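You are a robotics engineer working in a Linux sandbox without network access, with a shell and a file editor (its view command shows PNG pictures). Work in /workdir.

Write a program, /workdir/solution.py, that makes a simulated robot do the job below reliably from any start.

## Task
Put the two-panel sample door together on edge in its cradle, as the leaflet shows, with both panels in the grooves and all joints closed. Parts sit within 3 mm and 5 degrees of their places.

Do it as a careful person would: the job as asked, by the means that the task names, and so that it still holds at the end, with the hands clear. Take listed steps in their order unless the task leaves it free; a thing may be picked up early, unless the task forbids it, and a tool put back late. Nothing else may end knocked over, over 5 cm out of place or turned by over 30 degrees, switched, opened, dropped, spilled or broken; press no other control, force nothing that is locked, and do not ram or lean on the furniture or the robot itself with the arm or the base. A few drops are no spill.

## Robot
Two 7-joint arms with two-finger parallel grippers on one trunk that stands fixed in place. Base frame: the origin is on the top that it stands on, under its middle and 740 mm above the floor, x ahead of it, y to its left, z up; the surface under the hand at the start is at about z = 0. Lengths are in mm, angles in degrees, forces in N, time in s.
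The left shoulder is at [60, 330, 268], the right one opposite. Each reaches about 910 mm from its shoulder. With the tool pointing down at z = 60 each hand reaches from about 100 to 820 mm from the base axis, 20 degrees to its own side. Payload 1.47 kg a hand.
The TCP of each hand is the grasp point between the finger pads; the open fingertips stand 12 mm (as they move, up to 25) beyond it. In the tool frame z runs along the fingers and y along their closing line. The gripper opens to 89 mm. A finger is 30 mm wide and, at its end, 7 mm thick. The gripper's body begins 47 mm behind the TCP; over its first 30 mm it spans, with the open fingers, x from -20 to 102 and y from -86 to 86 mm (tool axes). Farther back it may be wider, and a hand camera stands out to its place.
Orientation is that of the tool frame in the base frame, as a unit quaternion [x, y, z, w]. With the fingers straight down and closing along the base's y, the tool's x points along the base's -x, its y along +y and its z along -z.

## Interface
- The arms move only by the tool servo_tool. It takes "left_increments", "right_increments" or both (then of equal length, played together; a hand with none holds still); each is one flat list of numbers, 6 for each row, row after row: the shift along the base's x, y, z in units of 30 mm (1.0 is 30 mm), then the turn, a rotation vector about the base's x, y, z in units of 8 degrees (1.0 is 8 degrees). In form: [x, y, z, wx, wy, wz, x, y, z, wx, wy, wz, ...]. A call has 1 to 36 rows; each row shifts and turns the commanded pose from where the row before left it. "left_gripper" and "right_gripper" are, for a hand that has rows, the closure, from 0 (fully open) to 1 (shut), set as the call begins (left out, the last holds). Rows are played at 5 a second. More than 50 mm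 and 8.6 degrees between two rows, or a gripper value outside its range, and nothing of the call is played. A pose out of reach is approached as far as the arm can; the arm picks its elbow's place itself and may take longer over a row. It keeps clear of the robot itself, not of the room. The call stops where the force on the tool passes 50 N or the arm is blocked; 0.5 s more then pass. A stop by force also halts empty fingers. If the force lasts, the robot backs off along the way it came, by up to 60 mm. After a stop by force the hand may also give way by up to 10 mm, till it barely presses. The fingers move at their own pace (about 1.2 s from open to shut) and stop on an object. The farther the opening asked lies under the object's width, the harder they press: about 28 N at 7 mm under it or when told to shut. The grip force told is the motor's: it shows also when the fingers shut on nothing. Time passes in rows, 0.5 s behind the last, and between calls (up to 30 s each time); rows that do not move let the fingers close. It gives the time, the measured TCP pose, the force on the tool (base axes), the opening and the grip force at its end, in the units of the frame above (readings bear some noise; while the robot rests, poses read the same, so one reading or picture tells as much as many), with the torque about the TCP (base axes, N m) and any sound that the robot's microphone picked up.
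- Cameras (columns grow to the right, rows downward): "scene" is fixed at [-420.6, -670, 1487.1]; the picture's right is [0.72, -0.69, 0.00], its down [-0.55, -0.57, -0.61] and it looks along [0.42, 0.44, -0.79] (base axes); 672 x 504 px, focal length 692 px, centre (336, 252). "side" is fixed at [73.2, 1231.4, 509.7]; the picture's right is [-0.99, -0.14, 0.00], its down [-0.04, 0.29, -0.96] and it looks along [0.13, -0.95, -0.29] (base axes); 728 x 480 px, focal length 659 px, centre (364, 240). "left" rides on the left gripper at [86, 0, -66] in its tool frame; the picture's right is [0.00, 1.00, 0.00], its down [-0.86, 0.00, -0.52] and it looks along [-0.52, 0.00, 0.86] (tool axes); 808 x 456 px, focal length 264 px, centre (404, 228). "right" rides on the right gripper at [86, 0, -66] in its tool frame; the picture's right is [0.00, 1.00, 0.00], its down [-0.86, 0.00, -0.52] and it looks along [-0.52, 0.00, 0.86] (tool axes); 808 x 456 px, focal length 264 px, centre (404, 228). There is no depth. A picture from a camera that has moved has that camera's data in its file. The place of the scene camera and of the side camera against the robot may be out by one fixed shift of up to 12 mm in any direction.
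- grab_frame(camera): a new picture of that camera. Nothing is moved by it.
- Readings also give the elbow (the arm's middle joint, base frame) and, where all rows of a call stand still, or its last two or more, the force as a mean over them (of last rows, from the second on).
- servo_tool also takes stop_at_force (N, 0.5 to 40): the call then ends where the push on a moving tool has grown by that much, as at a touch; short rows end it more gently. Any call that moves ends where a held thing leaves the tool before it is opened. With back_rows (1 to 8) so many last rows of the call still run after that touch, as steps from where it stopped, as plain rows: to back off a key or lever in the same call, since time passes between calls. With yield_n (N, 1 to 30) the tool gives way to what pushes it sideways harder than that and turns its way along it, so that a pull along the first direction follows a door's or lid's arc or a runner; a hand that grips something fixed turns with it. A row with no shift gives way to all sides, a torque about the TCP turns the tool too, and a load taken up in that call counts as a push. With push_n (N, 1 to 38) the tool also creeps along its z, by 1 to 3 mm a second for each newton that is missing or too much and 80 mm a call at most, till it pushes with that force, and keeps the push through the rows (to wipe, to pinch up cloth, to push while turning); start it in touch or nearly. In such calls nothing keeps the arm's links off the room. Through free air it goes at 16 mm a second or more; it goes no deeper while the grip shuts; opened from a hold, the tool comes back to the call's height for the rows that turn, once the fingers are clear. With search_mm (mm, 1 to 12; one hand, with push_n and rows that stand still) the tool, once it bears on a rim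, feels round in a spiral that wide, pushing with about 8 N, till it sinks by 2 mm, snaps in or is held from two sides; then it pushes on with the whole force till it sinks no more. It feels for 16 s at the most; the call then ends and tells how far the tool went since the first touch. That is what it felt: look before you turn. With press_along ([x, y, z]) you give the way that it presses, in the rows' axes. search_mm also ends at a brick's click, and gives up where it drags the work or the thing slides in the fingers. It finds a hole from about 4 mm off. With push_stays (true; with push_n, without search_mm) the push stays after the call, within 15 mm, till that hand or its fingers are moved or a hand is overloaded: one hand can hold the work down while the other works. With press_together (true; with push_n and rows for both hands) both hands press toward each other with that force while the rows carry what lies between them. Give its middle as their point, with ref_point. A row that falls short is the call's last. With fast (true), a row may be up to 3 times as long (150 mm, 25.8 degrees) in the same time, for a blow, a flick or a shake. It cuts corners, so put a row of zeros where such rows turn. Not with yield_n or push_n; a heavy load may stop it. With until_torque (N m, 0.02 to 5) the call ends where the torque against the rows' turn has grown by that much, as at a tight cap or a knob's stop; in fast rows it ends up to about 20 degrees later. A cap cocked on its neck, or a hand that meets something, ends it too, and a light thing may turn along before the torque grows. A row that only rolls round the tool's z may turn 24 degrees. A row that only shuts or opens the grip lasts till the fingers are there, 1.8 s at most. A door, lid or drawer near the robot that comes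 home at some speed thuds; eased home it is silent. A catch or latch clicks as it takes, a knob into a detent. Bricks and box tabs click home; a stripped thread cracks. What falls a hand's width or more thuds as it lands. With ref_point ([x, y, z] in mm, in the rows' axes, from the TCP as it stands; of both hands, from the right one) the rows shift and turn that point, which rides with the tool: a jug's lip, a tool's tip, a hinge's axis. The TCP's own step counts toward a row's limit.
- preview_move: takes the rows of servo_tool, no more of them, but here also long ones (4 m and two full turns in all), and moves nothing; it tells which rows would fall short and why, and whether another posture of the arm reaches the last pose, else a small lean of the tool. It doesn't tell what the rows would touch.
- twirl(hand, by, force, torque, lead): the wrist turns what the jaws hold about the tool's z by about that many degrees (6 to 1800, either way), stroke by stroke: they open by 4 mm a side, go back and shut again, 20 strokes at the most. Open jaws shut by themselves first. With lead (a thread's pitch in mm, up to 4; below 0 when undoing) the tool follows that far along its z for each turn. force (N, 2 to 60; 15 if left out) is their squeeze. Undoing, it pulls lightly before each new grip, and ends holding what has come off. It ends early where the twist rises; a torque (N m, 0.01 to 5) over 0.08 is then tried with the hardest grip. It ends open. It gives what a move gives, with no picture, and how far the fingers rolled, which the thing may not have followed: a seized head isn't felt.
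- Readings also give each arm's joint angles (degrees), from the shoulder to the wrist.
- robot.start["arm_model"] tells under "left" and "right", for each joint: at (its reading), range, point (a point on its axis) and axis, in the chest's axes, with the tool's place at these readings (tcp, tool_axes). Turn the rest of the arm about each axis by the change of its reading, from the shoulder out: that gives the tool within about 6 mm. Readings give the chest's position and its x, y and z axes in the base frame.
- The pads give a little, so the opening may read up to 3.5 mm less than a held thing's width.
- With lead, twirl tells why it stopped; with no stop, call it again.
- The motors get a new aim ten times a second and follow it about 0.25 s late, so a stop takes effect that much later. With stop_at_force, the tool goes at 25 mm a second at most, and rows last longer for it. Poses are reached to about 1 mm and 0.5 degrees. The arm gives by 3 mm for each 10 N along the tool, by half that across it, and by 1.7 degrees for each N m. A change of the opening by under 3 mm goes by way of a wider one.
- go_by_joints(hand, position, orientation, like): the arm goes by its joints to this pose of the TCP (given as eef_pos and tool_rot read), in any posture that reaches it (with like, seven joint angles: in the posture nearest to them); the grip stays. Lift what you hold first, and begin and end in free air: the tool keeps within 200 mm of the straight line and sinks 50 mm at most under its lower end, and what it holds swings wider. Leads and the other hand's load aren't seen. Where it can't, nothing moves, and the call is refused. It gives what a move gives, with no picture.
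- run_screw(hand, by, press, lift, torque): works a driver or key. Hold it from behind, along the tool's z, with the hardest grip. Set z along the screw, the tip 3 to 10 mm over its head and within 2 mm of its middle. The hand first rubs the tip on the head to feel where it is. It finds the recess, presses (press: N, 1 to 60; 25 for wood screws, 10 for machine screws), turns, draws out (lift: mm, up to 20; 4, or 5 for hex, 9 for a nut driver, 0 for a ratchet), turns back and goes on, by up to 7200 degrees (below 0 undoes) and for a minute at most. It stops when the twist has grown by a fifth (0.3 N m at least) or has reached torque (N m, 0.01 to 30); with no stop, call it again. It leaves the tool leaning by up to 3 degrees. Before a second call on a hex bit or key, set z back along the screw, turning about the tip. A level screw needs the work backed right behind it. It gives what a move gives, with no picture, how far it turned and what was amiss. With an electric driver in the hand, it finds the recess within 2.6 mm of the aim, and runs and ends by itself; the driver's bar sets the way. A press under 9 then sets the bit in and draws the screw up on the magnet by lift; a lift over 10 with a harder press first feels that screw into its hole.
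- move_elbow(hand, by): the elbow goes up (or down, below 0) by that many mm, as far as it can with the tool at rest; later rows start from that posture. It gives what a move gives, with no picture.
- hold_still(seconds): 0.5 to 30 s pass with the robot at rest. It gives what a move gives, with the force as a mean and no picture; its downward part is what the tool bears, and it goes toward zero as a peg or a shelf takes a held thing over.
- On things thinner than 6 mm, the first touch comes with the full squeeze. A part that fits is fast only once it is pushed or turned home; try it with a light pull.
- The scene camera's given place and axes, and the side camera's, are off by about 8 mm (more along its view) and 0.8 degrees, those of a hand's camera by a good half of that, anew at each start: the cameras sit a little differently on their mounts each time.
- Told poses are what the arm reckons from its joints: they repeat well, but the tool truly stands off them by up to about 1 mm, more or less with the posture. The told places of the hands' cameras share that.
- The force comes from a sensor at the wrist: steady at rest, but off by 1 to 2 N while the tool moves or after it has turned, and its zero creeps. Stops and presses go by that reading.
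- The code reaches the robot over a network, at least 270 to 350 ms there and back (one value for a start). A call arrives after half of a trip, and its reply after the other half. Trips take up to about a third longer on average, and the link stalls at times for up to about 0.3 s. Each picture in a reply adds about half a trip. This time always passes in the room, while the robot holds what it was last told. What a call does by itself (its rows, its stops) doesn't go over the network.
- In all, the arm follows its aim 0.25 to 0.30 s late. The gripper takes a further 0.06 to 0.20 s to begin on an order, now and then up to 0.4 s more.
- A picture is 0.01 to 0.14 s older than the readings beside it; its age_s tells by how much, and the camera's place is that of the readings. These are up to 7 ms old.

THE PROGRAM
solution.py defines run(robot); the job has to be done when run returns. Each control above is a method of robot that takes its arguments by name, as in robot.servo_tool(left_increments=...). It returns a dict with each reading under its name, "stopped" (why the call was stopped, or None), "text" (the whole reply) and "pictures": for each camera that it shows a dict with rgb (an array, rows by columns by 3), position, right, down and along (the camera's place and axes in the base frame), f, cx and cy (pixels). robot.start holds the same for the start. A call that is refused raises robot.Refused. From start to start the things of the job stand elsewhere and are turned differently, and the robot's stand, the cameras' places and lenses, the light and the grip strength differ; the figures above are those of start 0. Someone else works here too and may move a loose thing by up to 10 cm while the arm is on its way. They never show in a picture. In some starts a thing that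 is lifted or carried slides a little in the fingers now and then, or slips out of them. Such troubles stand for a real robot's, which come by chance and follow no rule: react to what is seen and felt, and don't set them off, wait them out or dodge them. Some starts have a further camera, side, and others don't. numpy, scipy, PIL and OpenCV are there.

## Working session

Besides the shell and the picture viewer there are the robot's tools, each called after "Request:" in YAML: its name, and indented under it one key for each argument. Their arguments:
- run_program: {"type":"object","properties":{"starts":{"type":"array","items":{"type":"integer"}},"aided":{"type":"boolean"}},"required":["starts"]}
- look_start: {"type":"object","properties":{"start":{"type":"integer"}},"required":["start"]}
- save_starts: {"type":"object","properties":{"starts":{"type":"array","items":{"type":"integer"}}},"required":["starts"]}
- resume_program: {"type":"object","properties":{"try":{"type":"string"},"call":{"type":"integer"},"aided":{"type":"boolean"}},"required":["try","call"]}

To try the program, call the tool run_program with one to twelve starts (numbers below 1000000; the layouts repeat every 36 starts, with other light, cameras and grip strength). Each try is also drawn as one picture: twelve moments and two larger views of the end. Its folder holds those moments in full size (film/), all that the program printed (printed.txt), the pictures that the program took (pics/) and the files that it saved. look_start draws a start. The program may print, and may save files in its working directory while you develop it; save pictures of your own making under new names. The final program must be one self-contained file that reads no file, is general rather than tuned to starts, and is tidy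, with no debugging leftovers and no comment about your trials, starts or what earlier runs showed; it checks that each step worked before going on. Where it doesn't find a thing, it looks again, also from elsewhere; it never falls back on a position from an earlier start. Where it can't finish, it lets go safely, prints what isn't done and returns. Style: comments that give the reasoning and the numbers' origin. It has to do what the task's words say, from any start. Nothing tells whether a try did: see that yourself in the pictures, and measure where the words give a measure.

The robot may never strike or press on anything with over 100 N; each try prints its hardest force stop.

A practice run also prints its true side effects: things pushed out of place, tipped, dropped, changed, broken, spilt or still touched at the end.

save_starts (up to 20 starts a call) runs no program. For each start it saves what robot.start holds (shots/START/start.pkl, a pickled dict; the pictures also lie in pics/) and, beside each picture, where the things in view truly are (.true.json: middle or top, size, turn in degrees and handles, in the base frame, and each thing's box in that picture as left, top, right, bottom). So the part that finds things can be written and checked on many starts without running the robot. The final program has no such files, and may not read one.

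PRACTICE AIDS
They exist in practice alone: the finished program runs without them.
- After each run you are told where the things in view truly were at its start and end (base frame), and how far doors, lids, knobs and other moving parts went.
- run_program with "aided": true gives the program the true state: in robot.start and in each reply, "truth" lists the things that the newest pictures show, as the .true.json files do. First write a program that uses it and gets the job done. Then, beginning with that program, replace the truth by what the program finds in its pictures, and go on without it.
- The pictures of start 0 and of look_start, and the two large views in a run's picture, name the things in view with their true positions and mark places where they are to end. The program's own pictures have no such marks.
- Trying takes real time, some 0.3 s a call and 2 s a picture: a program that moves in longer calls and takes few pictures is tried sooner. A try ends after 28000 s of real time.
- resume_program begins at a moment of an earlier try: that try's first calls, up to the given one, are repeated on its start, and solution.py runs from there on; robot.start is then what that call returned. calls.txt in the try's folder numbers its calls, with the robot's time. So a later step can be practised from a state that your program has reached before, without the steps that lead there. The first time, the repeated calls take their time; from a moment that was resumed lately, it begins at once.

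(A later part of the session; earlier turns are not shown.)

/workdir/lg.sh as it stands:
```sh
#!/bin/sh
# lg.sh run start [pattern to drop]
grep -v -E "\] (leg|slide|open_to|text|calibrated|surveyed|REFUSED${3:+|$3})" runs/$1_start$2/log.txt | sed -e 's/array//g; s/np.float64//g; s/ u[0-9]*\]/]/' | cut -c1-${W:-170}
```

```bash
cd /workdir && cat src/8_job.py
```

```text
# ----------------------------------------------------------------------------------------------
# The job.
# ----------------------------------------------------------------------------------------------

# A place in the door: the part's pose in the cradle's frame, and how far above that it first
# meets anything. They are listed in the leaflet's order.
Seat = namedtuple("Seat", "name shape pose travel")
STILE_TOP = CRADLE_FLOOR + 2 * HALF_WIDE
RAIL_HEIGHT, PANEL_HEIGHT = STILE_TOP + SHOULDER, STILE_TOP - GROOVE_DEPTH + HALF_PANEL[2]
TENON = TENON_TIP - SHOULDER
PANEL_TRAVEL, RACK_TRAVEL = GROOVE_DEPTH + SHOULDER + TENON_TIP, 20
SEATS = [
    Seat("bottom stile", STILE, pose((STILE_TOP - HALF_WIDE) * EZ), CHEEK_TOP - CRADLE_FLOOR),
    Seat("middle rail", TWIN_RAIL, pose(RAIL_HEIGHT * EZ), TENON),
    Seat("right end rail", END_RAIL, pose((0, -RAIL_PITCH, RAIL_HEIGHT)), TENON),
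    Seat("left end rail", END_RAIL, pose((0, RAIL_PITCH, RAIL_HEIGHT), turn(EZ, 180)), TENON),
    Seat("left panel", PANEL, pose((0, RAIL_PITCH / 2, PANEL_HEIGHT)), PANEL_TRAVEL),
    Seat("right panel", PANEL, pose((0, -RAIL_PITCH / 2, PANEL_HEIGHT)), PANEL_TRAVEL),
    Seat("top stile", STILE, pose((RAIL_HEIGHT + SHOULDER + HALF_WIDE) * EZ, turn(EY, 180)), TENON)]
PATIENCE = 6                # setbacks in a row after which the job is given up
MOST_STEPS = 60             # seven if all goes well; a fallen panel takes up to ten more
HOVER = 12                  # height above first contact at which a held part is measured
# Offsets for one try after another, along the pads and across them. The eased ends of tenons
# and panels find their slots from 2 off.
PECKS = [(0, 0), (0, 0), (2, 0), (-2, 0), (0, 1.5), (0, -1.5), (0, 0), (4, 0), (-4, 0), (0, 0)]


def misfit(part, goal):
    """How far a part is from a goal pose, or from a half turn of it that is as good."""
    return min((apart(part.pose, goal @ twin) for twin in part.shape.twins),
               key=lambda entry: entry[1])


class Job:
    def __init__(self, robot):
        self.bench = Bench(robot)
        self.plan = None        # the latest transfer

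    def goal(self, seat):
        return self.bench.cradle.pose @ seat.pose

    def occupant(self, seat):
        """The part that sits in a seat, within the task's 3 mm and 5 degrees."""
        for part in self.bench.having(seat.shape):
            distance, angle = misfit(part, self.goal(seat))
            if distance < 2.6 and angle < 4:
                return part
        return None

    def seated(self):
        return [part for part in map(self.occupant, SEATS) if part]

    def loose(self):
        seated = self.seated()
        return [part for part in self.bench.parts() if part not in seated]

    def uppermost(self, part):
        """The part itself, or the top one of those that lie on it."""
        for _ in SEATS:
            over = [other for other in self.loose() if other is not part
                    and lies_over(other, part) and not lies_over(part, other)]
            if not over:
                break
            part = over[0]
        return part

    def advance(self, seat):
        """Do the next thing toward filling a seat."""
        bench = self.bench
        candidates = [part for part in self.loose() if part.shape is seat.shape]
        if not candidates:
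            raise Trouble(f"the {seat.name} is nowhere to be seen")
        in_cradle = [part for part in self.loose()
                     if (np.abs(carry(inverse(bench.cradle.pose), part.points())[:, :2])
                         < (HALF_THICK + 8, STILE_END + 8)).all(1).any()]
        # A panel that leans on the frame pushes that out of true, so it has to go first.
        in_cradle.sort(key=lambda part: part.shape is not PANEL)
        # The handier of two: a stile whose groove already points the right way, a part that
        # lies free, a panel that stands, and at last the nearer one.
        candidates.sort(key=lambda part: (self.uppermost(part) is not part) - (part in in_cradle)
                        - 2 * (part.shape is STILE) * part.pose[2, 2] * seat.pose[2, 2]
                        + (part.shape is PANEL and abs(part.pose[2, 0]) > 0.3) / 2
                        + apart(part.pose, self.goal(seat))[0] / FAR)
        for wanted in candidates:
            in_the_way = [part for part in in_cradle if wanted not in in_cradle[:1]]
            part = self.uppermost((in_the_way + [wanted])[0])
            log("== advance", seat.name, NAMES[part.shape], part.place, "wanted" if part is wanted else "in the way", "tilt %.0f" % np.degrees(np.arccos(min(1, abs(part.pose[2, 0])))))  # DEV
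            if self.handle(part, seat if part is wanted else None):
                return
        raise Trouble("a part lies where no grasp gets it")

    def handle(self, part, seat):
        """Take a part to a seat or a step toward it, or with no seat just out of the way.
        Returns whether there was a way to."""
        expected = part.pose
        self.bench.inspect(part)
        if part in self.seated() or apart(expected, part.pose)[1] > 90:
            return True     # it has sprung back, or its groove faces the other way: choose anew
        if self.bench.unsure and not self.bench.setbacks:
            raise Trouble("something nearby has moved")
        plan = seat and self.plan_seating(part, part.pose, seat)
        if plan:
            self.pick(part, plan)
            self.insert(part, plan)
            return True
        return (self.lay_aside(part, self.resting_poses(part, seat), seat)
                or (part.shape is PANEL and self.retrieve(part, seat)) or self.make_room(part))

    def plan_seating(self, part, origin, seat):
        grasps = grasps_of(part.shape)
        usable = with_room(self.bench.room([part]), origin, grasps[grasps.firm])[0]
        return plan_transfer(self.bench, part, origin, usable, self.goal(seat), seat.travel)

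    def retrieve(self, panel, seat):
        """Do the next thing toward getting a fallen panel into a seat, or else into the rack.
        Returns whether there was anything to do."""
        goals = [(self.goal(seat), seat.travel)] if seat else []
        goals += [(slot, RACK_TRAVEL) for slot in self.resting_poses(panel)]
        plan = plan_retrieval(self.bench, panel, goals)
        if isinstance(plan, Shift):
            self.come_over(plan.hand, plan.stroke, panel)
            shift_panel(panel, plan)
        elif plan:
            self.pick(panel, plan)
            self.insert(panel, plan)
        return plan is not None

    def resting_poses(self, part, seat=None):
        """Poses of a part on free stretches of the table, the handiest first."""
        bench, shape = self.bench, part.shape
        if shape is PANEL:      # once it lies flat, no grasp gets it again
            slots = [rack.pose @ slot for rack in bench.having(RACK) for slot in RACK_SLOTS]
            others = [other for other in bench.parts() if other is not part]
            return [slot for slot in slots if not sunk(Body(PANEL, slot), others, 1)]
        along = part.pose[:3, shape.high.argmax()]
        level = unit(along * (1, 1, 0) if abs(along[2]) < 0.9 else part.pose[:3, 0] * (1, 1, 0))
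        axes = Rotation.align_vectors(level, along)[0].as_matrix() @ part.pose[:3, :3]
        roll = np.degrees(np.arctan2(np.cross(axes[:, 0], EZ) @ level, axes[2, 0])) % 90
        # On the nearest face, or as it leans now; it then settles when the fingers open.
        rests = [turn(level, by) @ axes for by in (roll, roll - 90) if abs(by) < 65]
        rests += [axes] if 10 < roll < 80 else []
        if shape is STILE and seat and len(rests) == 1 and axes[2, 2] * seat.pose[2, 2] < 0.5:
            rests = [turn(EX, 90)]      # stood on end, it can be taken again any way round
        rests = np.array([pose(-(shape.corners @ rest[2]).min() * EZ, rest) for rest in rests])
        low, high = bench.extent
        spots = grid(np.arange(150, high[0], 40), np.arange(low[1], high[1], 40), [0])
        poses = pose(spots[:, None], turn(EZ, np.arange(0, 360, 45))).reshape(-1, 1, 4, 4) @ rests
        poses = poses.reshape(-1, 4, 4)
        gaps = bench.free_room(part, poses, 30)
        reach = np.min([np.abs(length(poses[:, :2, 3] - hand.arm.shoulder[:2]) - 400)
                        for hand in bench.hands], 0)
        costs = (reach / 150 + length(poses[:, :3, 3] - part.place) / 300 - gaps / 20
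                 + bench.random.random(len(poses)))
        return poses[gaps > 25][np.argsort(costs[gaps > 25])]

    def plan_aside(self, part, poses, seat):
        """A transfer to one of some poses, from which the part can go on to its seat, if any."""
        found = []
        usable = with_room(self.bench.room([part]), part.pose, grasps_of(part.shape))[0]
        for where in poses[:40]:
            plan = plan_transfer(self.bench, part, part.pose, usable, where, RACK_TRAVEL)
            if not plan:
                continue
            cost = plan.cost
            if seat and is_square(plan.grasp.pose):
                onward = self.plan_seating(part, plan.goal, seat)
                cost += onward.cost if onward else 20
            found.append((cost, plan))
            if min(found, key=first)[0] < 5 + len(found) / 2:       # good enough by now
                break
        return min(found, key=first)[1] if found else None

    def make_room(self, part):
        """Lay aside a neighbour of a part that no grasp gets where it lies."""
        balls, wanted = part_balls(part.shape, part.pose), 150 if part.shape is PANEL else 50
        gaps = [(ball_gap(balls, part_balls(other.shape, other.pose)), other)
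                for other in self.loose() if other is not part and other.shape is not PANEL]
        for gap, other in sorted(gaps, key=first):
            if gap < wanted and self.uppermost(other) is other:
                self.bench.inspect(other)
                poses = self.resting_poses(other)
                far_enough = ball_gap(moved(poses, part_balls(other.shape)), balls) > wanted + 10
                if self.lay_aside(other, poses[far_enough], None):
                    return True
        return False

    def lay_aside(self, part, poses, seat):
        plan = self.plan_aside(part, poses, seat)
        if plan:
            self.pick(part, plan)
            if part.shape is PANEL:
                self.insert(part, plan)
            else:
                self.set_down(plan.hand, plan.goal, plan.place)
        return plan is not None

    def confirm(self, hand, part):
        """Make sure by one picture that nobody has moved the part."""
        if self.bench.has_gone([hand.snap()], part):
            self.bench.forget(part)
            raise Trouble("a part is no longer where it was")

    def come_over(self, hand, stroke, part):
        hand.other.park()
        hand.open_to(stroke.opening)
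        hand.travel(stroke.joints)
        self.confirm(hand, part)

    def pick(self, part, plan):
        self.plan, hand = plan, plan.hand
        tool = [*plan.tipping, plan.origin @ plan.grasp.pose][0]
        log("  pick", hand.name, "cost", plan.cost, "tcp", plan.grasp.pose[:3, 3], "z", plan.grasp.pose[:3, 2], "width", plan.grasp.width, "to", plan.goal[:3, 3].round(), plan.pick.opening, plan.place.opening)  # DEV
        self.come_over(hand, plan.pick, part)
        if hand.slide(tool, 5, stop_at_force=8) and apart(hand.tool, tool)[0] > 3:
            raise Trouble("the fingers were stopped on their way down")
        self.confirm(hand, part)
        if len(plan.tipping):
            tip_up(hand, plan.tipping)
        hand.width = plan.grasp.width * plan.grasp.firm     # in other grasps the part may roll
        hand.open_to(hand.width - 12)
        if not hand.gripping() or hand.opening > plan.grasp.width + 2:
            raise Trouble("the fingers didn't close on the part")
        hand.held, hand.grip = part, squared(inverse(hand.tool) @ plan.origin)
        for other in self.loose():
            if other is not part and lies_over(other, part):
                # One's tenon is caught in the other's groove: draw them apart first.
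                away = unit((part.place - other.place) * (1, 1, 0))
                hand.slide(shifted(hand.aim, 14 * away + 0.5 * EZ), 4, stop_at_force=8)
        # Out by the way it came, unless the part would then brush past something.
        ways = np.array([straight_way(hand.aim, end, 8)[2:]
                         for end in (raised(hand.aim, LIFT), shifted(hand.aim, LIFT * EZ))])
        gaps = self.bench.room().gap(moved(ways, hand.tool_balls()), 0, -FAR).min(1)
        if hand.slide(ways[gaps.argmax(), -1], 5, stop_at_force=15):
            raise Trouble("the part didn't come up freely")

    def look_at_door(self, hand, watched):
        """Pictures by a hand, and by the other if it watches, lined up on the cradle."""
        views = [hand.snap()] + ([hand.other.snap()] if watched else [])
        fit(views, {}, self.bench.bodies, anchors=[self.bench.cradle])
        return views

    def measure_held(self, hand, watched):
        """Find the held part in fresh pictures, which are returned."""
        part = hand.held
        part.pose = hand.tool @ hand.grip
        views = self.look_at_door(hand, watched)
        hand.check_hold()
        # The pads leave it three ways to slide: along their faces, and about their normal.
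        closing = np.abs(hand.grip[1, :3]) > 0.7
        spread = np.r_[np.where(closing, 0.5, 6), np.where(closing, 6, 0.2)]
        wider, pivot = np.where(spread > 1, 3 * spread, spread), inverse(hand.grip)[:3, 3]
        others, found = [body for body in self.bench.bodies if body is not part], []
        # It may sag by the pads' whole length, and its upright edges fit at any height.
        for sag, leeway in ((0, spread), (15, spread), (30, spread), (45, spread), (15, wider)):
            guess = hand.tool @ squared(inverse(hand.tool) @ shifted(part.pose, -sag * EZ))
            found.append(find_near(views, part.shape, guess, others, leeway, pivot))
        if not any(found):
            raise Trouble("the held part doesn't show where it should")
        seen = max(filter(None, found), key=lambda b: b.share - length(b.place - part.place) / 800)
        shown = fit(views, {seen: spread}, others, 2)[seen] < 2.5       # the rest stays as it was
        change = difference(pose(), inverse(part.pose) @ seen.pose) * shown
        log("  held", len(views), "moved", difference(part.pose, seen.pose), "share", seen.share, "shown", shown * 1, *[v.tweak for v in views])  # DEV
        part.pose = part.pose @ nudge(change)
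        hand.grip = inverse(hand.tool) @ part.pose
        return views

    def bring_watcher(self, hand, goal, directions):
        """Send the other hand's camera to see the held part, and its way to a goal, from about
        one of some directions. Returns whether it found a place."""
        way = hand.arm.follow(hand.joints, goal @ inverse(hand.grip))
        postures = [hand.joints] + ([] if way is None else list(way[::-3]))
        shape = hand.held.shape
        corners = grid(*zip(shape.low, shape.high))
        points = np.r_[carry(hand.tool @ hand.grip, corners), carry(goal, corners) - 40 * EZ]
        ways = [bearing(azimuth, up) for azimuth in range(0, 360, 15) for up in (15, 30, 45)]
        eyes = [(3 - 3 * facing + distance / 150, points.mean(0) + distance * way)
                for way in ways if (facing := np.dot(directions, way).max()) > 0.15
                for distance in (250, 320, 400, 500)]
        vantages = hand.other.vantages(points, eyes, hand.other.planner(postures))
        log("  watcher", [round(float(v[0]), 1) for v in vantages])  # DEV
        return any(hand.other.reach(joints, margin)
                   for margin in (30, 18) for _, joints in vantages[:4])

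    def check_grooves(self, hand):
        """While the grooves are in doubt, look at those sides of a held rail that were hidden."""
        bench, rail = self.bench, hand.held
        for side in np.tile(np.abs(rail.grooves).argsort(), 2):
            if bench.read_grooves()[1] < SURE and abs(rail.grooves[side]) < SURE:
                where = hand.tool @ hand.grip
                normal = where[:3, 1] * both(1)[side]
                if self.bring_watcher(hand, where, [turn(EZ, bench.random.normal(0, 15)) @ normal]):
                    rail.grooves += groove_signs(self.measure_held(hand, True), rail, bench.bodies)
                    log("  grooves in hand", side, rail.grooves)  # DEV
        is_twin = bench.read_grooves()[0] is rail
        if is_twin != (rail.shape is TWIN_RAIL) or not (is_twin or rail.grooves.argmax() == 1):
            raise Trouble("a rail's grooves aren't where they seemed to be")

    def lower(self, hand, aim, travel, watched):
        """Lower a held part onto an aim; returns whether it has arrived, by feel and by sight."""
        part, home = hand.held, aim @ inverse(hand.grip)
        if part.shape is PANEL:
            # A corner that lands on a tenon turns the panel in the fingers with no force to
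            # feel, and it would go on to lever that rail out: look once it has just entered.
            entered = (travel - 7) * EZ
            hand.slide(shifted(home, entered), 2.5, stop_at_force=4)
            self.measure_held(hand, watched)
            if (np.divide(apart(part.pose, shifted(aim, entered)), (3.5, 1.5)) > 1).any():
                return False
        # The arm gives by up to 8 before the push has grown to 10 N.
        if not hand.slide(shifted(home, -8 * EZ), 2.5, stop_at_force=10):
            hand.slide(hand.tool, 4)
        log("  inserted", difference(home, hand.tool))  # DEV
        if not -4 < hand.tool[2, 3] - home[2, 3] < 2:
            return False
        part.pose = aim
        return not self.bench.has_gone(self.look_at_door(hand, watched), part)

    def insert(self, part, plan):
        """Bring a held part over its seat, line it up by sight and lower it home by feel."""
        bench, hand = self.bench, plan.hand
        hand.travel(plan.place.joints)
        if part.shape in RAILS:
            self.check_grooves(hand)
        # A slide in the fingers shows best along the pads' normal.
        watched = self.bring_watcher(hand, plan.goal, both(hand.tool[:3, 1]))
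        above = (plan.travel + HOVER) * EZ
        closing = unit(hand.tool[:3, 1] * (1, 1, 0))
        for sideways, inward in PECKS:
            before = hand.grip
            self.measure_held(hand, watched)
            aim = shifted(plan.goal, sideways * np.cross(closing, EZ) + inward * closing)
            hover = shifted(aim, above) @ inverse(hand.grip)
            if hand.slide(hover, 4, stop_at_force=5):       # it has sagged since the look
                hand.slide(shifted(hand.aim, 20 * EZ), 8)
                continue
            if (np.divide(apart(before, hand.grip), (5, 2)) > 1).any():
                continue        # so large a correction wants another look
            if self.lower(hand, aim, plan.travel, watched):
                break
            hand.slide(hover, 8)
        else:
            raise Trouble("a part doesn't go in")
        self.release(hand, plan.place.opening, plan.goal)
        views = self.look_at_door(hand, watched)
        fit(views, {part: SNUG}, bench.bodies)
        log("  seated", difference(plan.goal, part.pose), np.round(support(views, part, bench.bodies)))  # DEV

    def release(self, hand, opening, where):
        hand.held.pose, hand.held = where, None
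        hand.open_to(opening)
        hand.slide(raised(hand.aim, LIFT), 12)

    def set_down(self, hand, where, stroke):
        hand.travel(stroke.joints)
        home = where @ inverse(hand.grip)
        stop = (hand.slide(shifted(home, 25 * EZ), 5, stop_at_force=5)
                or hand.slide(shifted(home, -16 * EZ), 2.5, stop_at_force=5))
        if stop == FELL_SHORT:
            raise Trouble(stop)
        self.release(hand, stroke.opening, where)
        self.bench.unsure.append(where[:3, 3])

    def let_go(self, hand):
        """Put a held part back where it came from or, failing that, right here by feel."""
        try:
            hand.slide(raised(hand.aim, 30), 5, stop_at_force=15)
            hand.other.park()
            self.set_down(hand, self.plan.origin, self.plan.pick)
        except Trouble:
            log("TROUBLE while putting back", __import__("sys").exc_info()[1])  # DEV
            if hand.held and hand.gripping():
                part, hand.held = hand.held, None
                hand.slide(shifted(hand.aim, -hand.aim[2, 3] * EZ), 4, stop_at_force=4)
                hand.held = part

    def recover(self):
        """Get the hands empty and clear after a step has failed."""
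        bench = self.bench
        for hand in bench.hands:
            if hand.held and hand.gripping():
                self.let_go(hand)
            if hand.held or hand.reading("grip_force") > 5:
                hand.open_to(hand.opening + 12)
            if hand.held:
                hand.held.pose = hand.tool @ hand.grip
                bench.forget(hand.held)
                hand.held = None
            if bench.room().gap(moved(hand.tool, finger_balls(hand.opening)), table=110) < 25:
                bench.unsure.append(hand.tool[:3, 3])
                hand.slide(raised(hand.aim, LIFT), 5, stop_at_force=10)

    def empty_seats(self):
        return [seat for seat in SEATS if not (self.bench.cradle and self.occupant(seat))]

    def run(self):
        bench = self.bench
        # Pictures that show next to nothing may also leave a fit with nothing to work on.
        failures = Trouble, bench.robot.Refused, ValueError, IndexError
        for _ in range(MOST_STEPS):
            try:
                if not bench.surveyed:
                    bench.survey()
                bench.search()
                bench.tell_rails_apart()
                if not self.empty_seats():
                    break
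                self.advance(self.empty_seats()[0])
                bench.setbacks = 0
            except failures as trouble:
                log("TROUBLE", trouble if isinstance(trouble, Trouble) else "EXCEPTION " + __import__("traceback").format_exc())  # DEV
                bench.setbacks += 1
                with contextlib.suppress(*failures):
                    self.recover()
                if bench.setbacks == PATIENCE:
                    print(f"Giving up: {trouble}.")
                    break
                print(f"Looking again: {trouble}.")
        for hand in bench.hands:
            with contextlib.suppress(*failures):
                hand.park()


def run(robot):
    robot = Spy(robot)  # DEV
    job = Job(robot)
    job.run()
    wanting = [seat.name for seat in job.empty_seats()]
    print("Not in place: " + ", ".join(wanting) + "." if wanting else "The door is together.")
```

```bash
cd /workdir && for d in runs/045_start*; do grep -H "] inserted" $d/log.txt | sed 's/runs\/045_start//;s/\/log.txt//' | python3 -c "
import sys,re
for l in sys.stdin:
    v=[float(x) for x in re.findall(r'-?\d+\.?\d*',l.split('inserted')[1])]
    if abs(v[2])>1.3: print(l.strip())
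"; done; echo; ./lg.sh 045 187 | sed -n '/c4[5-9][0-9] /,/c56[0-9] /p' | head -40; sed -n '/def search/,/def tell_rails_apart/p' src/5_bench.py
```

```text
187:[c467 p127 t938 u162] inserted [ 0.16 -0.15 19.64 0.06 0.14 0.02]
187:[c474 p129 t948 u163] inserted [ 0.2 -0.23 19.66 -0.15 0.21 0.09]
187:[c481 p131 t960 u164] inserted [ 1.24 -0.19 1.82 -0.15 0.19 -0.18]
191:[c289 p71 t597 u100] inserted [ 1.11 0.21 137.87 -0.16 -0.27 0.08]
193:[c258 p63 t548 u118] inserted [ 0.21 0.39 20.7 -0.06 -0.06 -0.06]
196:[c312 p73 t639 u103] inserted [ 0.39 -0.75 138.21 -0.08 0.26 0.2 ]

[c454 p123 t915] watcher [2.6, 3.0, 3.6, 3.8, 4.2, 4.3, 4.6, 6.4]
[c460 p125 t924] doubt panel [ 320.38 -250.33 78.23] 1 68 175 [ 1.52 -0.13 -1. 0.01 0.06 -0.05]
[c460 p125 t924] doubt stile [325.24 69.3 34.44] 1 105 220 [-1.72 0. 0.51 0.03 -0.07 0.01]
[c460 p125 t924] doubt twin [326.35 71.21 121.28] 1 139 365 [ 0.31 2.39 -0.67 -0.28 -0.15 -0.06]
[c460 p125 t924] held 2 moved [ 4.66 -0.89 -2.55 0.22 -0.21 -0.43] share 0.70 shown [1 1 1 1 1 1] [0. 0. 0. 0. 0. 0.] [ 0.58 -0.1 -0.22 0.01 0.08 -0. ]
[c465 p127 t932] doubt panel [ 320.38 -250.33 78.23] 1 23 77 [-0.14 0.03 -0. 0. 0.02 0.02]
[c465 p127 t932] doubt twin [326.35 71.21 121.28] 1 143 365 [ 0.2 2.37 -0.41 -0.26 -0.12 -0. ]
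[c465 p127 t932] held 2 moved [ 0.31 0.18 -0.49 0.05 0.02 -0.13] share 0.67 shown [1 1 1 1 1 1] [ 0.14 -0.18 -0.18 0.02 0.01 0. ] [ 0.56 0.03 -0.23 0. 0.08 0.01]
[c467 p127 t938] inserted [ 0.16 -0.15 19.64 0.06 0.14 0.02]
[c472 p129 t943] doubt panel [ 320.38 -250.33 78.23] 1 26 76 [-0.33 0.07 -0.01 0. 0.01 0.03]
[c472 p129 t943] doubt stile [325.24 69.3 34.44] 1 105 212 [-1.76 0.05 0.53 0.02 -0.08 -0.01]
[c472 p129 t943] doubt twin [326.35 71.21 121.28] 1 123 369 [-0.64 1.38 0.82 -0.1 -0.17 -0.04]
[c472 p129 t943] held 2 moved [-0.4 -0.21 0.68 -0.47 0.17 0.08] share 0.69 shown [1 1 1 1 1 1] [ 0.17 -0.13 -0.15 0.02 0.01 0.01] [ 0.42 -0.15 -0.19 0.02 0.06 -0. ]
[c474 p129 t948] inserted [ 0.2 -0.23 19.66 -0.15 0.21 0.09]
[c479 p131 t953] doubt panel [ 320.38 -250.33 78.23] 1 27 90 [-1.22 0.26 -0.04 -0.01 -0.05 0.12]
[c479 p131 t953] doubt stile [325.24 69.3 34.44] 1 106 214 [-1.89 0.15 0.33 0.08 -0.08 -0.03]
[c479 p131 t953] doubt twin [326.35 71.21 121.28] 1 137 365 [ 0.05 2.21 -0.32 -0.24 -0.16 -0.08]
[c479 p131 t953] held 2 moved [ 0.06 -0.46 -0.34 -0.28 0.39 0.17] share 0.68 shown [1 1 1 1 1 1] [ 0.28 -0.11 -0.18 0.02 0.02 0.01] [ 0.43 -0.01 -0.17 0. 0.06 0. ]
[c481 p131 t960] inserted [ 1.24 -0.19 1.82 -0.15 0.19 -0.18]
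[c485 p133 t963] doubt twin [326.35 71.21 121.28] 1 103 348 [-0.85 1.11 -0.75 0.08 0.18 0.05]
[c489 p134 t969] doubt twin [326.35 71.21 121.28] 1 92 205 [-0.53 -0.49 -0.18 0.03 -0.03 -0.03]
[c491 p135 t971] doubt panel [ 320.38 -250.33 78.23] 1 75 181 [ 2.06 -0.29 -0.65 0.07 -0. -0.08]
[c491 p135 t971] doubt stile [325.24 69.3 34.44] 1 78 168 [-2.02 -0. 0.72 -0.05 -0.09 -0.14]
[c491 p135 t971] doubt twin [326.35 71.21 121.28] 1 159 365 [ 0.21 2.71 -0.47 -0.31 -0.16 -0.15]
[c491 p135 t971] seated [ 3.16 -0.28 -1.57 -0.12 -0.15 -0.04] [299. 421.]
[c509 p140 t1002] leaflet [-3.11 2.07 0. -0. -0. 0.5 ]
[c509 p140 t1002] searched [([ 389.48, -250.43])] ('panel', ([ 389.5, -250.4, 78.7])) ('panel', ([ 320.4, -250.3, 78.2])) ('stile', ([325.2, 69.3, 34.4])) ('stile', ([ 18
[c524 p145 t1028] leaflet [-0.32 0. -0.01 0. -0. -0.08]
[c524 p145 t1028] FORGET endrail [328.68 -78.35 120.45]
[c524 p145 t1028] searched [([326.35, 71.21])] ('panel', ([ 389.5, -250.4, 78.7])) ('panel', ([ 320.4, -250.3, 78.2])) ('stile', ([325.2, 69.3, 34.4])) ('stile', ([ 181.8
[c539 p150 t1059] leaflet [ 0.17 -1.18 0.01 0. -0. 0.09]
[c539 p150 t1059] searched [([328.68, -78.35])] ('panel', ([ 389.5, -250.4, 78.7])) ('panel', ([ 320.4, -250.3, 78.2])) ('stile', ([325.2, 69.3, 34.4])) ('stile', ([ 181.
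[c539 p150 t1059] grooves (([326., 71., 121.]), ([0.98, 0.85])) (([398., 538., 9.]), ([-0.96, 1.22])) (([324., -77., 122.]), ([-0.81, 0.46]))
[c539 p150 t1059] == advance left end rail endrail [397.93 537.6 9.42] wanted tilt 1
[c547 p152 t1077] recheck endrail 2 [397.93 537.6 9.42] (([-1.55, -0.01, -0.91, -1.51, 0.06, 0.38]), (0.74))
[c547 p152 t1077] pick left cost 3.68 tcp [-20.3 0. 0.67] z [ 0.87 0. -0.5 ] width 45.00 to [326. 217. 122.] 69.00 69.00
[c559 p154 t1106] watcher [3.2, 3.4, 3.7, 3.8, 4.0, 4.5, 4.7, 4.9]
[c566 p156 t1117] held 2 moved [ 0.13 -0.02 -0.68 -0.04 0.46 0.11] share 0.81 shown [1 1 1 1 1 1] [-0.02 -0.09 -0.08 0.01 -0. 0. ] [-0.25 0.01 -0.02 -0.02 -0.05 -0.01]
    def search(self):
        """Look round wherever something seems to have changed, and then, for as long as a part
        is missing, all over the table."""
        visited = np.full((1, 2), FAR)
        for attempt in range(8):
            places = [place[:2] for place in self.unsure if length(visited - place[:2]).min() > 130]
            if places:
                visited = np.r_[visited, places[:1]]
                views = self.look_round(np.r_[places[0], 20], 5, 62, 400)
            elif self.missing() and attempt < len(visited) + 1:
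                views = self.look_over(40)
            else:
                break
            if len(views) > 2:
                self.revise(views)
            log("searched", places[:1], *[(NAMES[b.shape], b.place.round(1)) for b in self.parts()])  # DEV
        self.unsure = []

    def inspect(self, part, hands=None):
        """Measure a part closely, from both sides."""
        # The looks go across its length; aslant at a panel's faces or a standing rail's edges.
        along = part.pose[:3, part.shape.high.argmax()]
        across, up = unit(np.cross(along, EZ)), EZ
        if abs(along[2]) > 0.7:
            across = unit(part.pose[:3, 1 if part.shape in RAILS else 0] * (1, 1, 0))
            up = EZ + 0.6 * np.cross(EZ, across * np.sign(across[0]))
        distance = 230 if part.shape is STILE else 190
        views = [view for side in both(1) for view in
                 self.look(part.place, unit(side * across + up), distance, hands)]
        if len(views) < 2:
            views += self.look_round(part.place, 3, 65, distance + 40)
        others = [body for body in self.bodies if body is not part]
        seen = find_near(views, part.shape, part.pose, others, (2, 2, 2, 1, 1, 1))
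        log("  recheck", NAMES[part.shape], len(views), part.place, seen and (difference(part.pose, seen.pose), round(seen.share, 2)))  # DEV
        if seen is None:
            self.forget(part)
            raise Trouble("a part is no longer where it was")
        part.pose = seen.pose
        if part.shape is STILE:     # to the edge fit, the wood's grain may pass for the groove
            part.grooves += groove_signs(views, part, self.bodies)
            log("  stile grooves", part.grooves)  # DEV
            part.face_groove()
            fit(views, {part: SNUG}, others, 2)
        return views

    def read_grooves(self):
        """The rail that most likely has two grooves, and by how much evidence that reading, with
        the likelier side for each of the others, beats the next best."""
        rails = self.having(*RAILS)
        gains = np.array([rail.grooves.min() for rail in rails] + [0.0] * (3 - len(rails)))
        twin = (rails + [None] * 3)[gains.argmax()]
        return twin, min([np.ptp(np.sort(gains)[-2:])]
                         + [np.ptp(rail.grooves) for rail in rails if rail is not twin])

    def tell_rails_apart(self):
```

```bash
cd /workdir && grep -E "calibrated" runs/045_start187/log.txt | cut -c1-220; ./lg.sh 045 187 | grep -v doubt | head -50 | cut -c1-150; grep -c doubt runs/045_start*/log.txt; ls runs/045_start187/pics | sed -n '240,275p'
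```

```text
[c41 p11 t73 u5] calibrated 663 3799 [-0.53 -5.58 -1.02 -0.13 -0.46 0.5 ] [-2.12 4.22 2.34 0.68 0.09 0.28]
[c81 p22 t177] leaflet [ 0.53 0.83 0. -0. -0. -0.02]
[c81 p22 t177] searched [([509.46, 221.79])] ('panel', ([ 389.5, -250.4, 78.7])) ('panel', ([ 320.4, -250.3, 78.2])) ('stile', ([260.4, 239. , 22. ]))
[c88 p24 t193] recheck rail 2 [415.84 47.53 9.46] (([ 2.64, -1.46, 0.81, -0.23, 0.28, 0.41]), (0.69))
[c96 p26 t209] recheck rail 2 [265.21 182.96 53.92] (([ 3.97, -0.36, -0.19, -0.71, -0.2 , -0.16]), (0.71))
[c103 p28 t222] recheck rail 2 [509.18 222.57 9.37] (([ 2.25, 1.06, 0.79, -0.26, 0.06, 0.31]), (0.75))
[c103 p28 t222] grooves (([418., 46., 10.]), ([-0.81, 0.46])) (([269., 183., 54.]), ([-0.96, 1.22])) (([511., 224., 10.]), ([0.75, 1.06]))
[c103 p28 t222] == advance bottom stile endrail [269.18 182.6 53.73] in the way tilt 1
[c111 p30 t238] recheck endrail 2 [269.18 182.6 53.73] (([-0.23, -0.23, -0.41, -0.02, -0.09, 0.07]), (0.72))
[c111 p30 t238] pick left cost 3.66 tcp [-14.94 0. -22.1 ] z [1. 0. 0.] width 45.00 to [390. 539. 10.] 69.00 69.00
[c149 p37 t322] FORGET endrail [390. 539.03 9.5 ]
[c149 p37 t322] searched [([390. , 539.03])] ('panel', ([ 389.5, -250.4, 78.7])) ('panel', ([ 320.4, -250.3, 78.2])) ('stile', ([260.4, 239. , 22. ]))
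[c186 p49 t392] leaflet [ 0.22 -0.48 -0. -0. -0. -0.15]
[c186 p49 t392] searched [] ('panel', ([ 389.5, -250.4, 78.7])) ('panel', ([ 320.4, -250.3, 78.2])) ('stile', ([260.4, 239. , 22. ])) ('stile', ([ 181
[c186 p49 t392] grooves (([418., 46., 10.]), ([-0.81, 0.46])) (([511., 224., 10.]), ([0.75, 1.06])) (([396., 538., 9.]), ([-0.96, 1.22]))
[c186 p49 t392] == advance bottom stile stile [260.39 239.03 21.97] wanted tilt 90
[c194 p51 t415] recheck stile 2 [260.39 239.03 21.97] (([-1.13, 0.66, 0.55, 0.14, -0.23, -0.09]), (0.95))
[c194 p51 t415] stile grooves [0. 2.54]
[c194 p51 t415] pick right cost 0.91 tcp [ 0. -6.47 11.4 ] z [ 0. 0.26 -0.97] width 19.00 to [326. 69. 34.] 33.00 43.00
[c205 p53 t445] watcher [3.1, 5.2, 6.6, 7.8, 8.6, 9.9, 10.2, 10.3]
[c211 p55 t453] held 2 moved [ 0.54 -0.47 -0.27 -0.05 -0.32 0.04] share 0.81 shown [1 1 1 1 1 1] [-1.18 -0.05 0.19 0.02 -0.1 -0.02] [-0.87 0.28 -0.27 
[c213 p55 t462] inserted [-0.02 0.12 -0.12 -0.11 0.1 0.21]
[c223 p59 t473] seated [-0.44 -0.11 -0.05 -0.11 0.44 0.02] [724. 804.]
[c240 p64 t502] leaflet [-1.34 0.56 0.02 0. -0.01 0.23]
[c240 p64 t502] searched [([ 389.48, -250.43])] ('panel', ([ 389.5, -250.4, 78.7])) ('panel', ([ 320.4, -250.3, 78.2])) ('stile', ([325.2, 69.3, 34.4]
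[c240 p64 t502] grooves (([418., 46., 10.]), ([-0.81, 0.46])) (([511., 224., 10.]), ([0.75, 1.06])) (([396., 538., 9.]), ([-0.96, 1.22]))
[c240 p64 t502] == advance middle rail twin [511.43 223.64 10.16] wanted tilt 0
[c250 p66 t522] recheck twin 2 [511.43 223.64 10.16] (([-0.19, 0.4 , -0.02, 0.08, -0.05, -0.04]), (0.73))
[c250 p66 t522] pick left cost 3.26 tcp [19.36 0. 11.72] z [-0.87 0. -0.5 ] width 45.00 to [326. 69. 122.] 69.00 69.00
[c261 p68 t548] TROUBLE a part has slipped out of the fingers
[c262 p68 t550] FORGET twin [458.77 217.33 165.83]
[c277 p73 t575] leaflet [ 2.09 -1.23 0. 0. -0. -0.09]
[c277 p73 t575] FORGET endrail [395.62 537.51 9.44]
[c277 p73 t575] searched [([458.77, 217.33])] ('panel', ([ 389.5, -250.4, 78.7])) ('panel', ([ 320.4, -250.3, 78.2])) ('stile', ([325.2, 69.3, 34.4]))
[c293 p78 t606] searched [([395.62, 537.51])] ('panel', ([ 389.5, -250.4, 78.7])) ('panel', ([ 320.4, -250.3, 78.2])) ('stile', ([325.2, 69.3, 34.4]))
[c330 p90 t675] leaflet [-1.33 1.16 0. -0. 0. -0.04]
[c330 p90 t675] searched [] ('panel', ([ 389.5, -250.4, 78.7])) ('panel', ([ 320.4, -250.3, 78.2])) ('stile', ([325.2, 69.3, 34.4])) ('stile', ([ 181.
[c348 p95 t715] leaflet [-0.46 -0.01 0.01 0. -0. 0.07]
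[c348 p95 t715] searched [([325.24, 69.3 ])] ('panel', ([ 389.5, -250.4, 78.7])) ('panel', ([ 320.4, -250.3, 78.2])) ('stile', ([325.2, 69.3, 34.4])) 
[c355 p97 t729] recheck rail 2 [454.96 211.04 9.09] (([ 0.03, 0.58, 0.12, 2.79, -0.03, -0.14]), (0.72))
[c355 p97 t729] grooves (([418., 46., 10.]), ([-0.81, 0.46])) (([455., 212., 9.]), ([0.98, 0.85])) (([398., 538., 9.]), ([-0.96, 1.22]))
[c355 p97 t729] == advance middle rail twin [454.99 211.62 9.21] wanted tilt 1
[c363 p99 t746] recheck twin 2 [454.99 211.62 9.21] (([ 0.1 , 0.08, 0.24, 0.02, -0.03, 0.01]), (0.69))
[c363 p99 t746] pick left cost 3.43 tcp [ 19.36 0. -11.72] z [-0.87 0. 0.5 ] width 45.00 to [326. 69. 122.] 69.00 69.00
[c375 p101 t772] watcher [3.3, 3.3, 3.4, 3.5, 4.1, 4.3, 4.4, 5.6]
[c381 p103 t781] held 2 moved [-2.65 -0.35 -5.4 -0.47 0.67 -0.43] share 0.78 shown [1 1 1 1 1 1] [ 0.61 -0.23 0.5 0.06 0.13 -0.02] [-0.03 0.57 -0.39 -
[c386 p105 t788] held 2 moved [ 0.13 -0.15 0.39 0.06 -0.08 0.33] share 0.76 shown [1 1 1 1 1 1] [ 0.42 -0.53 0.5 0.08 0.09 -0.01] [-0.1 0.57 -0.37 -0.
[c388 p105 t795] inserted [ 0.12 0.01 -0.49 -0.01 -0.03 -0.26]
[c398 p109 t806] seated [ 0.68 1.79 -0.71 0.04 0.13 -0.24] [464. 594.]
[c416 p114 t838] leaflet [ 1.02 -1.73 0. -0. -0. -0.02]
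[c416 p114 t838] searched [([418.48, 46.07])] ('panel', ([ 389.5, -250.4, 78.7])) ('panel', ([ 320.4, -250.3, 78.2])) ('stile', ([325.2, 69.3, 34.4]))
runs/045_start186/log.txt:1
runs/045_start187/log.txt:41
runs/045_start188/log.txt:0
runs/045_start189/log.txt:0
runs/045_start190/log.txt:1
runs/045_start191/log.txt:4
runs/045_start192/log.txt:0
runs/045_start193/log.txt:0
runs/045_start194/log.txt:0
runs/045_start195/log.txt:0
runs/045_start196/log.txt:2
runs/045_start197/log.txt:3
470_left.png
473_left.json
473_left.png
477_left.json
477_left.png
480_left.json
480_left.png
483_left.json
483_left.png
487_left.json
487_left.png
490_left.json
490_left.png
499_right.json
499_right.png
503_right.json
503_right.png
511_right.json
511_right.png
513_left.json
513_left.png
516_right.json
516_right.png
518_left.json
518_left.png
523_right.json
523_right.png
525_left.json
525_left.png
531_right.json
531_right.png
533_left.json
533_left.png
537_right.json
537_right.png
539_left.json
```

```bash
cd /workdir && grep -hE "calibrated" runs/045_start*/log.txt runs/040_start*/log.txt | cut -c1-220; sed -n '1,175p' src/5_bench.py
```

```text
[c41 p11 t71 u4] calibrated 614 3113 [ 2.25 -1.95 0.53 0.22 0.32 0.58] [ 6.3 0.83 -1.87 -0.19 -0.26 0.14]
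[c41 p11 t73 u5] calibrated 663 3799 [-0.53 -5.58 -1.02 -0.13 -0.46 0.5 ] [-2.12 4.22 2.34 0.68 0.09 0.28]
[c41 p11 t75 u5] calibrated 483 3260 [-3.67 -1.23 -0.71 -0.04 -0.13 -0.05] [ 3.25 3.01 6.83 0.03 0.34 -0.11]
[c41 p11 t74 u4] calibrated 660 3328 [-0.49 -0.25 0.76 -0.11 -0.2 0.1 ] [-5.24 4.07 3.54 0.61 0.4 -0.03]
[c42 p11 t77 u4] calibrated 953 4282 [-4.99 3.42 12.76 -0.03 -0.28 -0.44] [ 4.11 1.76 -2.75 0.35 -0.42 0.26]
[c41 p11 t76 u4] calibrated 574 2895 [ 1.28 -2.32 -8.22 -0.12 -0.14 0.02] [ 1.09 -4.44 -0.97 0.19 0.14 0.11]
[c42 p11 t73 u4] calibrated 770 3554 [ 0.47 0.3 5.54 0.15 0.06 -0.25] [ 0.66 5.11 -3.98 0.14 0.03 0.12]
[c41 p11 t71 u4] calibrated 591 2602 [-1.44 -2.1 -3.22 0.21 -0.36 -0.28] [-2.03 -1.29 10.93 -0.05 -0.29 0.25]
[c41 p11 t74 u4] calibrated 679 3790 [-7.16 -0.27 -2.38 -0. 0.27 0.11] [ 2.03 4.04 4.79 0.05 -0.43 -0.24]
[c42 p11 t76 u4] calibrated 1273 4926 [-0.37 -0.53 -7.84 0.59 -0.15 0.56] [-2.85 0.51 5.06 -0.02 0.07 -0.31]
[c41 p11 t70 u4] calibrated 715 3497 [-0.64 2.77 1.48 0.77 -0.17 0.34] [ 2.15 -0.71 -1.89 0.12 0.07 -0.54]
[c41 p11 t73 u4] calibrated 378 2344 [ 0.8 2.64 -0.41 0.06 -0.35 -0.15] [-3.01 -1.99 8.3 -0.35 -0.22 0.05]
[c42 p11 t76 u3] calibrated 766 3476 [-0.97 1.21 8.55 -0.15 -0.09 0.06] [ 3.79 -1.44 13.08 -0.27 0.04 -0.05]
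[c41 p11 t78 u3] calibrated 824 4281 [ 3.43 5.71 -5.89 -0.11 0.08 0.08] [ 1.59 2.02 -3.59 0.53 0.41 0.32]
[c40 p11 t71 u3] calibrated 535 2708 [-1.21 2.95 -2.35 -0.01 0.32 0.15] [-5.65 3.69 -8.68 0.28 0.06 0.45]
[c42 p11 t76 u3] calibrated 1090 4517 [ 0.24 0.46 -6.77 -0.2 -0.07 -0.04] [ 3.84 -3.7 -0.2 -0.02 0.25 0.35]
[c41 p11 t74 u3] calibrated 786 3847 [-3.53 0.56 -8.13 0.22 -0.41 0.56] [ 1.95 -0.86 -7.93 -0. 0.37 0.3 ]
[c40 p11 t70 u3] calibrated 457 2798 [-1.02 -4.7 -1.57 0. -0.11 0.32] [-2.57 2.1 0.06 -0.11 -0.19 -0.45]
[c41 p11 t74 u3] calibrated 602 2466 [-5.65 2.69 -0.04 -0.12 0.4 -0.38] [ 0.11 -1.34 -0.83 -0.46 -0.02 0.27]
[c41 p11 t75 u4] calibrated 853 4084 [-1.83 -3. 3.86 -0.56 0.04 0.04] [-0.39 1.14 -6.14 -0. -0.36 -0.09]
[c41 p11 t80 u3] calibrated 678 2253 [-0.48 -1.04 1.89 0.29 -0.39 -0.17] [-2.43 3.08 -6.67 -0.03 -0.32 0.27]
[c41 p11 t74 u4] calibrated 832 3675 [-1.29 -5.59 2.49 -0.25 0.51 -0.06] [ 3.16 -0.44 -5.86 -0.32 0.15 0.04]
[c41 p11 t73 u4] calibrated 648 3646 [-3.18 -0.06 12.45 0.21 -0.06 -0.21] [ 1.07 1.05 -1.26 0.24 0.35 0.55]
[c41 p11 t74 u3] calibrated 720 3722 [ 0.56 -3.07 6.35 -0.27 -0.36 0.26] [-1.36 2.92 3.1 -0. -0.09 0.23]
# ----------------------------------------------------------------------------------------------
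# The bench: what is known of the things, and the looks that keep it up to date.
# ----------------------------------------------------------------------------------------------

# Camera places (x, y) and the spots they look at, for a first look at all that the arms reach.
OVERVIEW = {
    "left": [(500, 130, 380, 200), (240, 50, 300, 130), (300, 350, 300, 350),
             (530, 450, 390, 450), (430, 740, 360, 640), (170, 660, 260, 620)],
    "right": [(170, -580, 280, -480), (480, -520, 380, -420), (300, -280, 330, -280),
              (530, -180, 390, -150), (220, -50, 330, -50), (380, 150, 380, 150)]}
OVERVIEW_HEIGHT = 470       # the fingers then pass 70 above the leaflet, the tallest thing
SURE = 1.2                  # evidence that settles the grooves; one clear look gives about 0.9
KIT = (STILE, 2), (PANEL, 2), (RAIL, 3)


def block(xs, ys, zs):
    """A box along the base's axes, for a Room."""
    return (pose(), *np.array([xs, ys, zs], float).T)


class Bench:
    """The robot and what is known of the things around it."""

    def __init__(self, robot):
        self.robot, self.state = robot, robot.start
        self.random = np.random.default_rng(0)
        self.hands = [Hand("left", self), Hand("right", self)]
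        self.bodies, self.cradle, self.overview = [], None, []
        self.extent = np.outer(both(FAR), (1, 1))       # the table's least and greatest x and y
        self.surveyed = False
        self.lost = []          # parts as they lay when they were last seen
        self.unsure = []        # places where something seems to have changed
        self.setbacks = 0       # steps that have failed in a row
        # Till they have been seen, anything may stand on the table, and a wall right behind it.
        self.fences = [block((200, FAR), both(FAR), (0, 275)),
                       block((680, FAR), both(FAR), (0, FAR))]

    def call(self, control, **arguments):
        """Run one of the robot's controls; returns why it was stopped, or None."""
        self.state = getattr(self.robot, control)(**arguments)
        watch(self, control)  # DEV
        return self.state["stopped"]

    def room(self, without=()):
        without = [*without, *(hand.held for hand in self.hands)]
        return Room(self.fences + [(body.pose @ frame, low, high)
                                   for body in self.bodies if body not in without
                                   for frame, low, high in body.shape.boxes])

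    def free_room(self, part, poses, rim=0):
        """For poses of a part on the table, its least gap to other things, to a rim along the
        table's edge and to a wider one round the robot's feet."""
        balls, (low, high) = moved(poses, part_balls(part.shape)), self.extent
        robot = np.concatenate([MAST_BALLS[:4]] + [hand.arm.column[:1] for hand in self.hands])
        inside = np.minimum(balls[..., :2] - low, high - balls[..., :2]).min((1, 2))
        return np.min([self.room([part]).gap(balls, table=-FAR), inside - rim,
                       ball_gap(balls, robot) - rim - 30], 0)

    def having(self, *shapes):
        return [body for body in self.bodies if body.shape in shapes]

    def parts(self):
        return self.having(STILE, PANEL, *RAILS)

    def missing(self):
        """The shapes of which not all parts are known, and how many of each are wanting."""
        wanting = [(shape, count - len(self.having(*(RAILS if shape is RAIL else [shape]))))
                   for shape, count in KIT]
        return [(shape, count) for shape, count in wanting if count > 0]

    def look_over(self, jitter=0):
        """Pictures of the whole table. Their rolls differ, which lets the mounts be measured."""
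        views = []
        for hand in self.hands:
            hand.other.park()
            used = np.zeros(3)
            for x, y, *spot in OVERVIEW[hand.name]:
                eye = np.r_[self.random.normal((x, y), jitter), OVERVIEW_HEIGHT]
                planner, found = hand.planner(), []
                for roll in range(0, 360, 30):
                    tool = hand.camera.tool_pose(eye, np.r_[spot, 0], roll)
                    if planner.room.gap(moved(tool, planner.tool_balls)) > 25:
                        found += [(cost + used @ tool[:3, 1] / 2, joints) for cost, joints
                                  in planner.ranked_postures(tool, hand.joints, margin=20)[:1]]
                if found:
                    hand.travel(min(found, key=first)[1])
                    views.append(hand.snap())
                    used += hand.tool[:3, 1]
        return views

    def look(self, target, direction, distance, hands=None, leeway=25):
        """A picture of a target from about a direction, by whichever hand gets there best.

        Returns a list of that one view, or an empty one if there is no such place.
        """
        sides = unit(np.cross(direction, (0.01, 0.02, 1))) @ turn(direction, np.arange(0, 360, 45))
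        eyes = [(off / 20 + 2 * (far - 1), target + far * distance * turn(side, off) @ direction)
                for far in (1, 1.25, 1.6) for off in (0, leeway / 2, leeway)
                for side in sides[:8 if off else 1]]
        found = []
        for hand in hands or self.hands:
            must_park = np.abs(hand.other.joints - PARKED).max() > 25
            found += [(cost + 0.5 * must_park, hand, joints) for cost, joints
                      in hand.vantages(target[None], eyes, hand.planner([PARKED]))]
        for _, hand, joints in sorted(found, key=first)[:6]:
            hand.other.park()
            if hand.reach(joints) or hand.reach(joints, 18):
                return [hand.snap()]
            hand.park()     # it may be hemmed in where it is
        log("  no look at", target, direction)  # DEV
        return []

    def look_round(self, target, count, elevation, distance, hands=None):
        azimuth = self.random.uniform(0, 360)
        return [view for i in range(count) for view in
                self.look(target, bearing(azimuth + 360 * i / count, elevation), distance, hands)]

    def lines(self, views):
        """The lines in space at this job's end of the table; another job's things lie beyond."""
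        lines = lines_in_space(views)
        middles, (low, high) = lines.mean(1)[:, :2], self.extent
        return lines[(np.abs(lines - self.cradle.place) < 610).all((1, 2))
                     & (np.abs(middles - middles.clip(low, high)) < 40).all(1)]

    def survey(self):
        """Find the cradle, measure the cameras' mounts on it, and find all the rest."""
        for hand in self.hands:
            hand.slide(shifted(hand.aim, max(0, 350 - hand.aim[2, 3]) * EZ))
        views, cameras = self.overview, [hand.camera for hand in self.hands]
        for jitter in (0, 40):
            views += self.look_over(jitter)
            calibrate(views)
            self.bodies = find(views, lines_in_space(views), CRADLE, [])
            if not self.bodies:
                continue
            self.cradle = self.bodies[0]
            if self.cradle.pose[0, 0] < 0:
                self.cradle.pose = self.cradle.pose @ CRADLE.twins[1]
            fit(views, {self.cradle: UPRIGHT}, [], 2, cameras=cameras)
            self.measure_table()
            lines = self.lines(views)
            for shape in (LEAFLET, BLOCK, RACK):
                self.bodies += find(views, lines, shape, self.bodies)
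            if len(self.bodies) == len(FIXTURES) and self.having(LEAFLET)[0].share > 0.5:
                break
        if len(self.having(CRADLE, LEAFLET)) < 2:
            raise Trouble("the cradle or its leaflet is nowhere to be seen")
        self.find_parts(views, lines)
        self.fence_in()
        # Close pictures pin the mounts down along the view, where the high ones can't.
        close = [view for hand in self.hands[::-1]
                 for view in self.look_round(self.cradle.place, 3, 55, 250, [hand])]
        spreads = {body: UPRIGHT if body.shape in FIXTURES else LOOSE
                   for body in self.having(CRADLE, STILE, RAIL)}
        for reach in (4, 2):
            fit(views + close, spreads, self.bodies, reach, cameras=cameras)
        self.surveyed = True
        log("surveyed", [c.error for c in cameras], self.extent, *[(NAMES[b.shape], b.place.round(1)) for b in self.bodies])  # DEV

    def measure_table(self):
        """Find how far the blue top extends round the cradle."""
        spots = self.cradle.place + grid(range(-500, 600, 10), range(-570, 800, 10), [0])
        blue = 0
        for view in self.overview:
            cells, in_view = view.sight(spots)
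            blue = blue + (in_view & (view.tint(cells) < 0.04))
        self.extent = np.percentile(spots[blue >= 3, :2], (0.5, 99.5), axis=0)

    def fence_in(self):
        """The wall stands at the table's far edge. The next job begins 595 to the right of the
        cradle, with a low jig in front and its own leaflet behind."""
        self.fences = [block((self.extent[1, 0], FAR), both(FAR), (0, FAR)),
                       block((150, FAR), (-FAR, self.extent[0, 1] - 22), (0, 45)),
                       block((330, FAR), (-FAR, self.extent[0, 1] - 100), (0, 275))]
```

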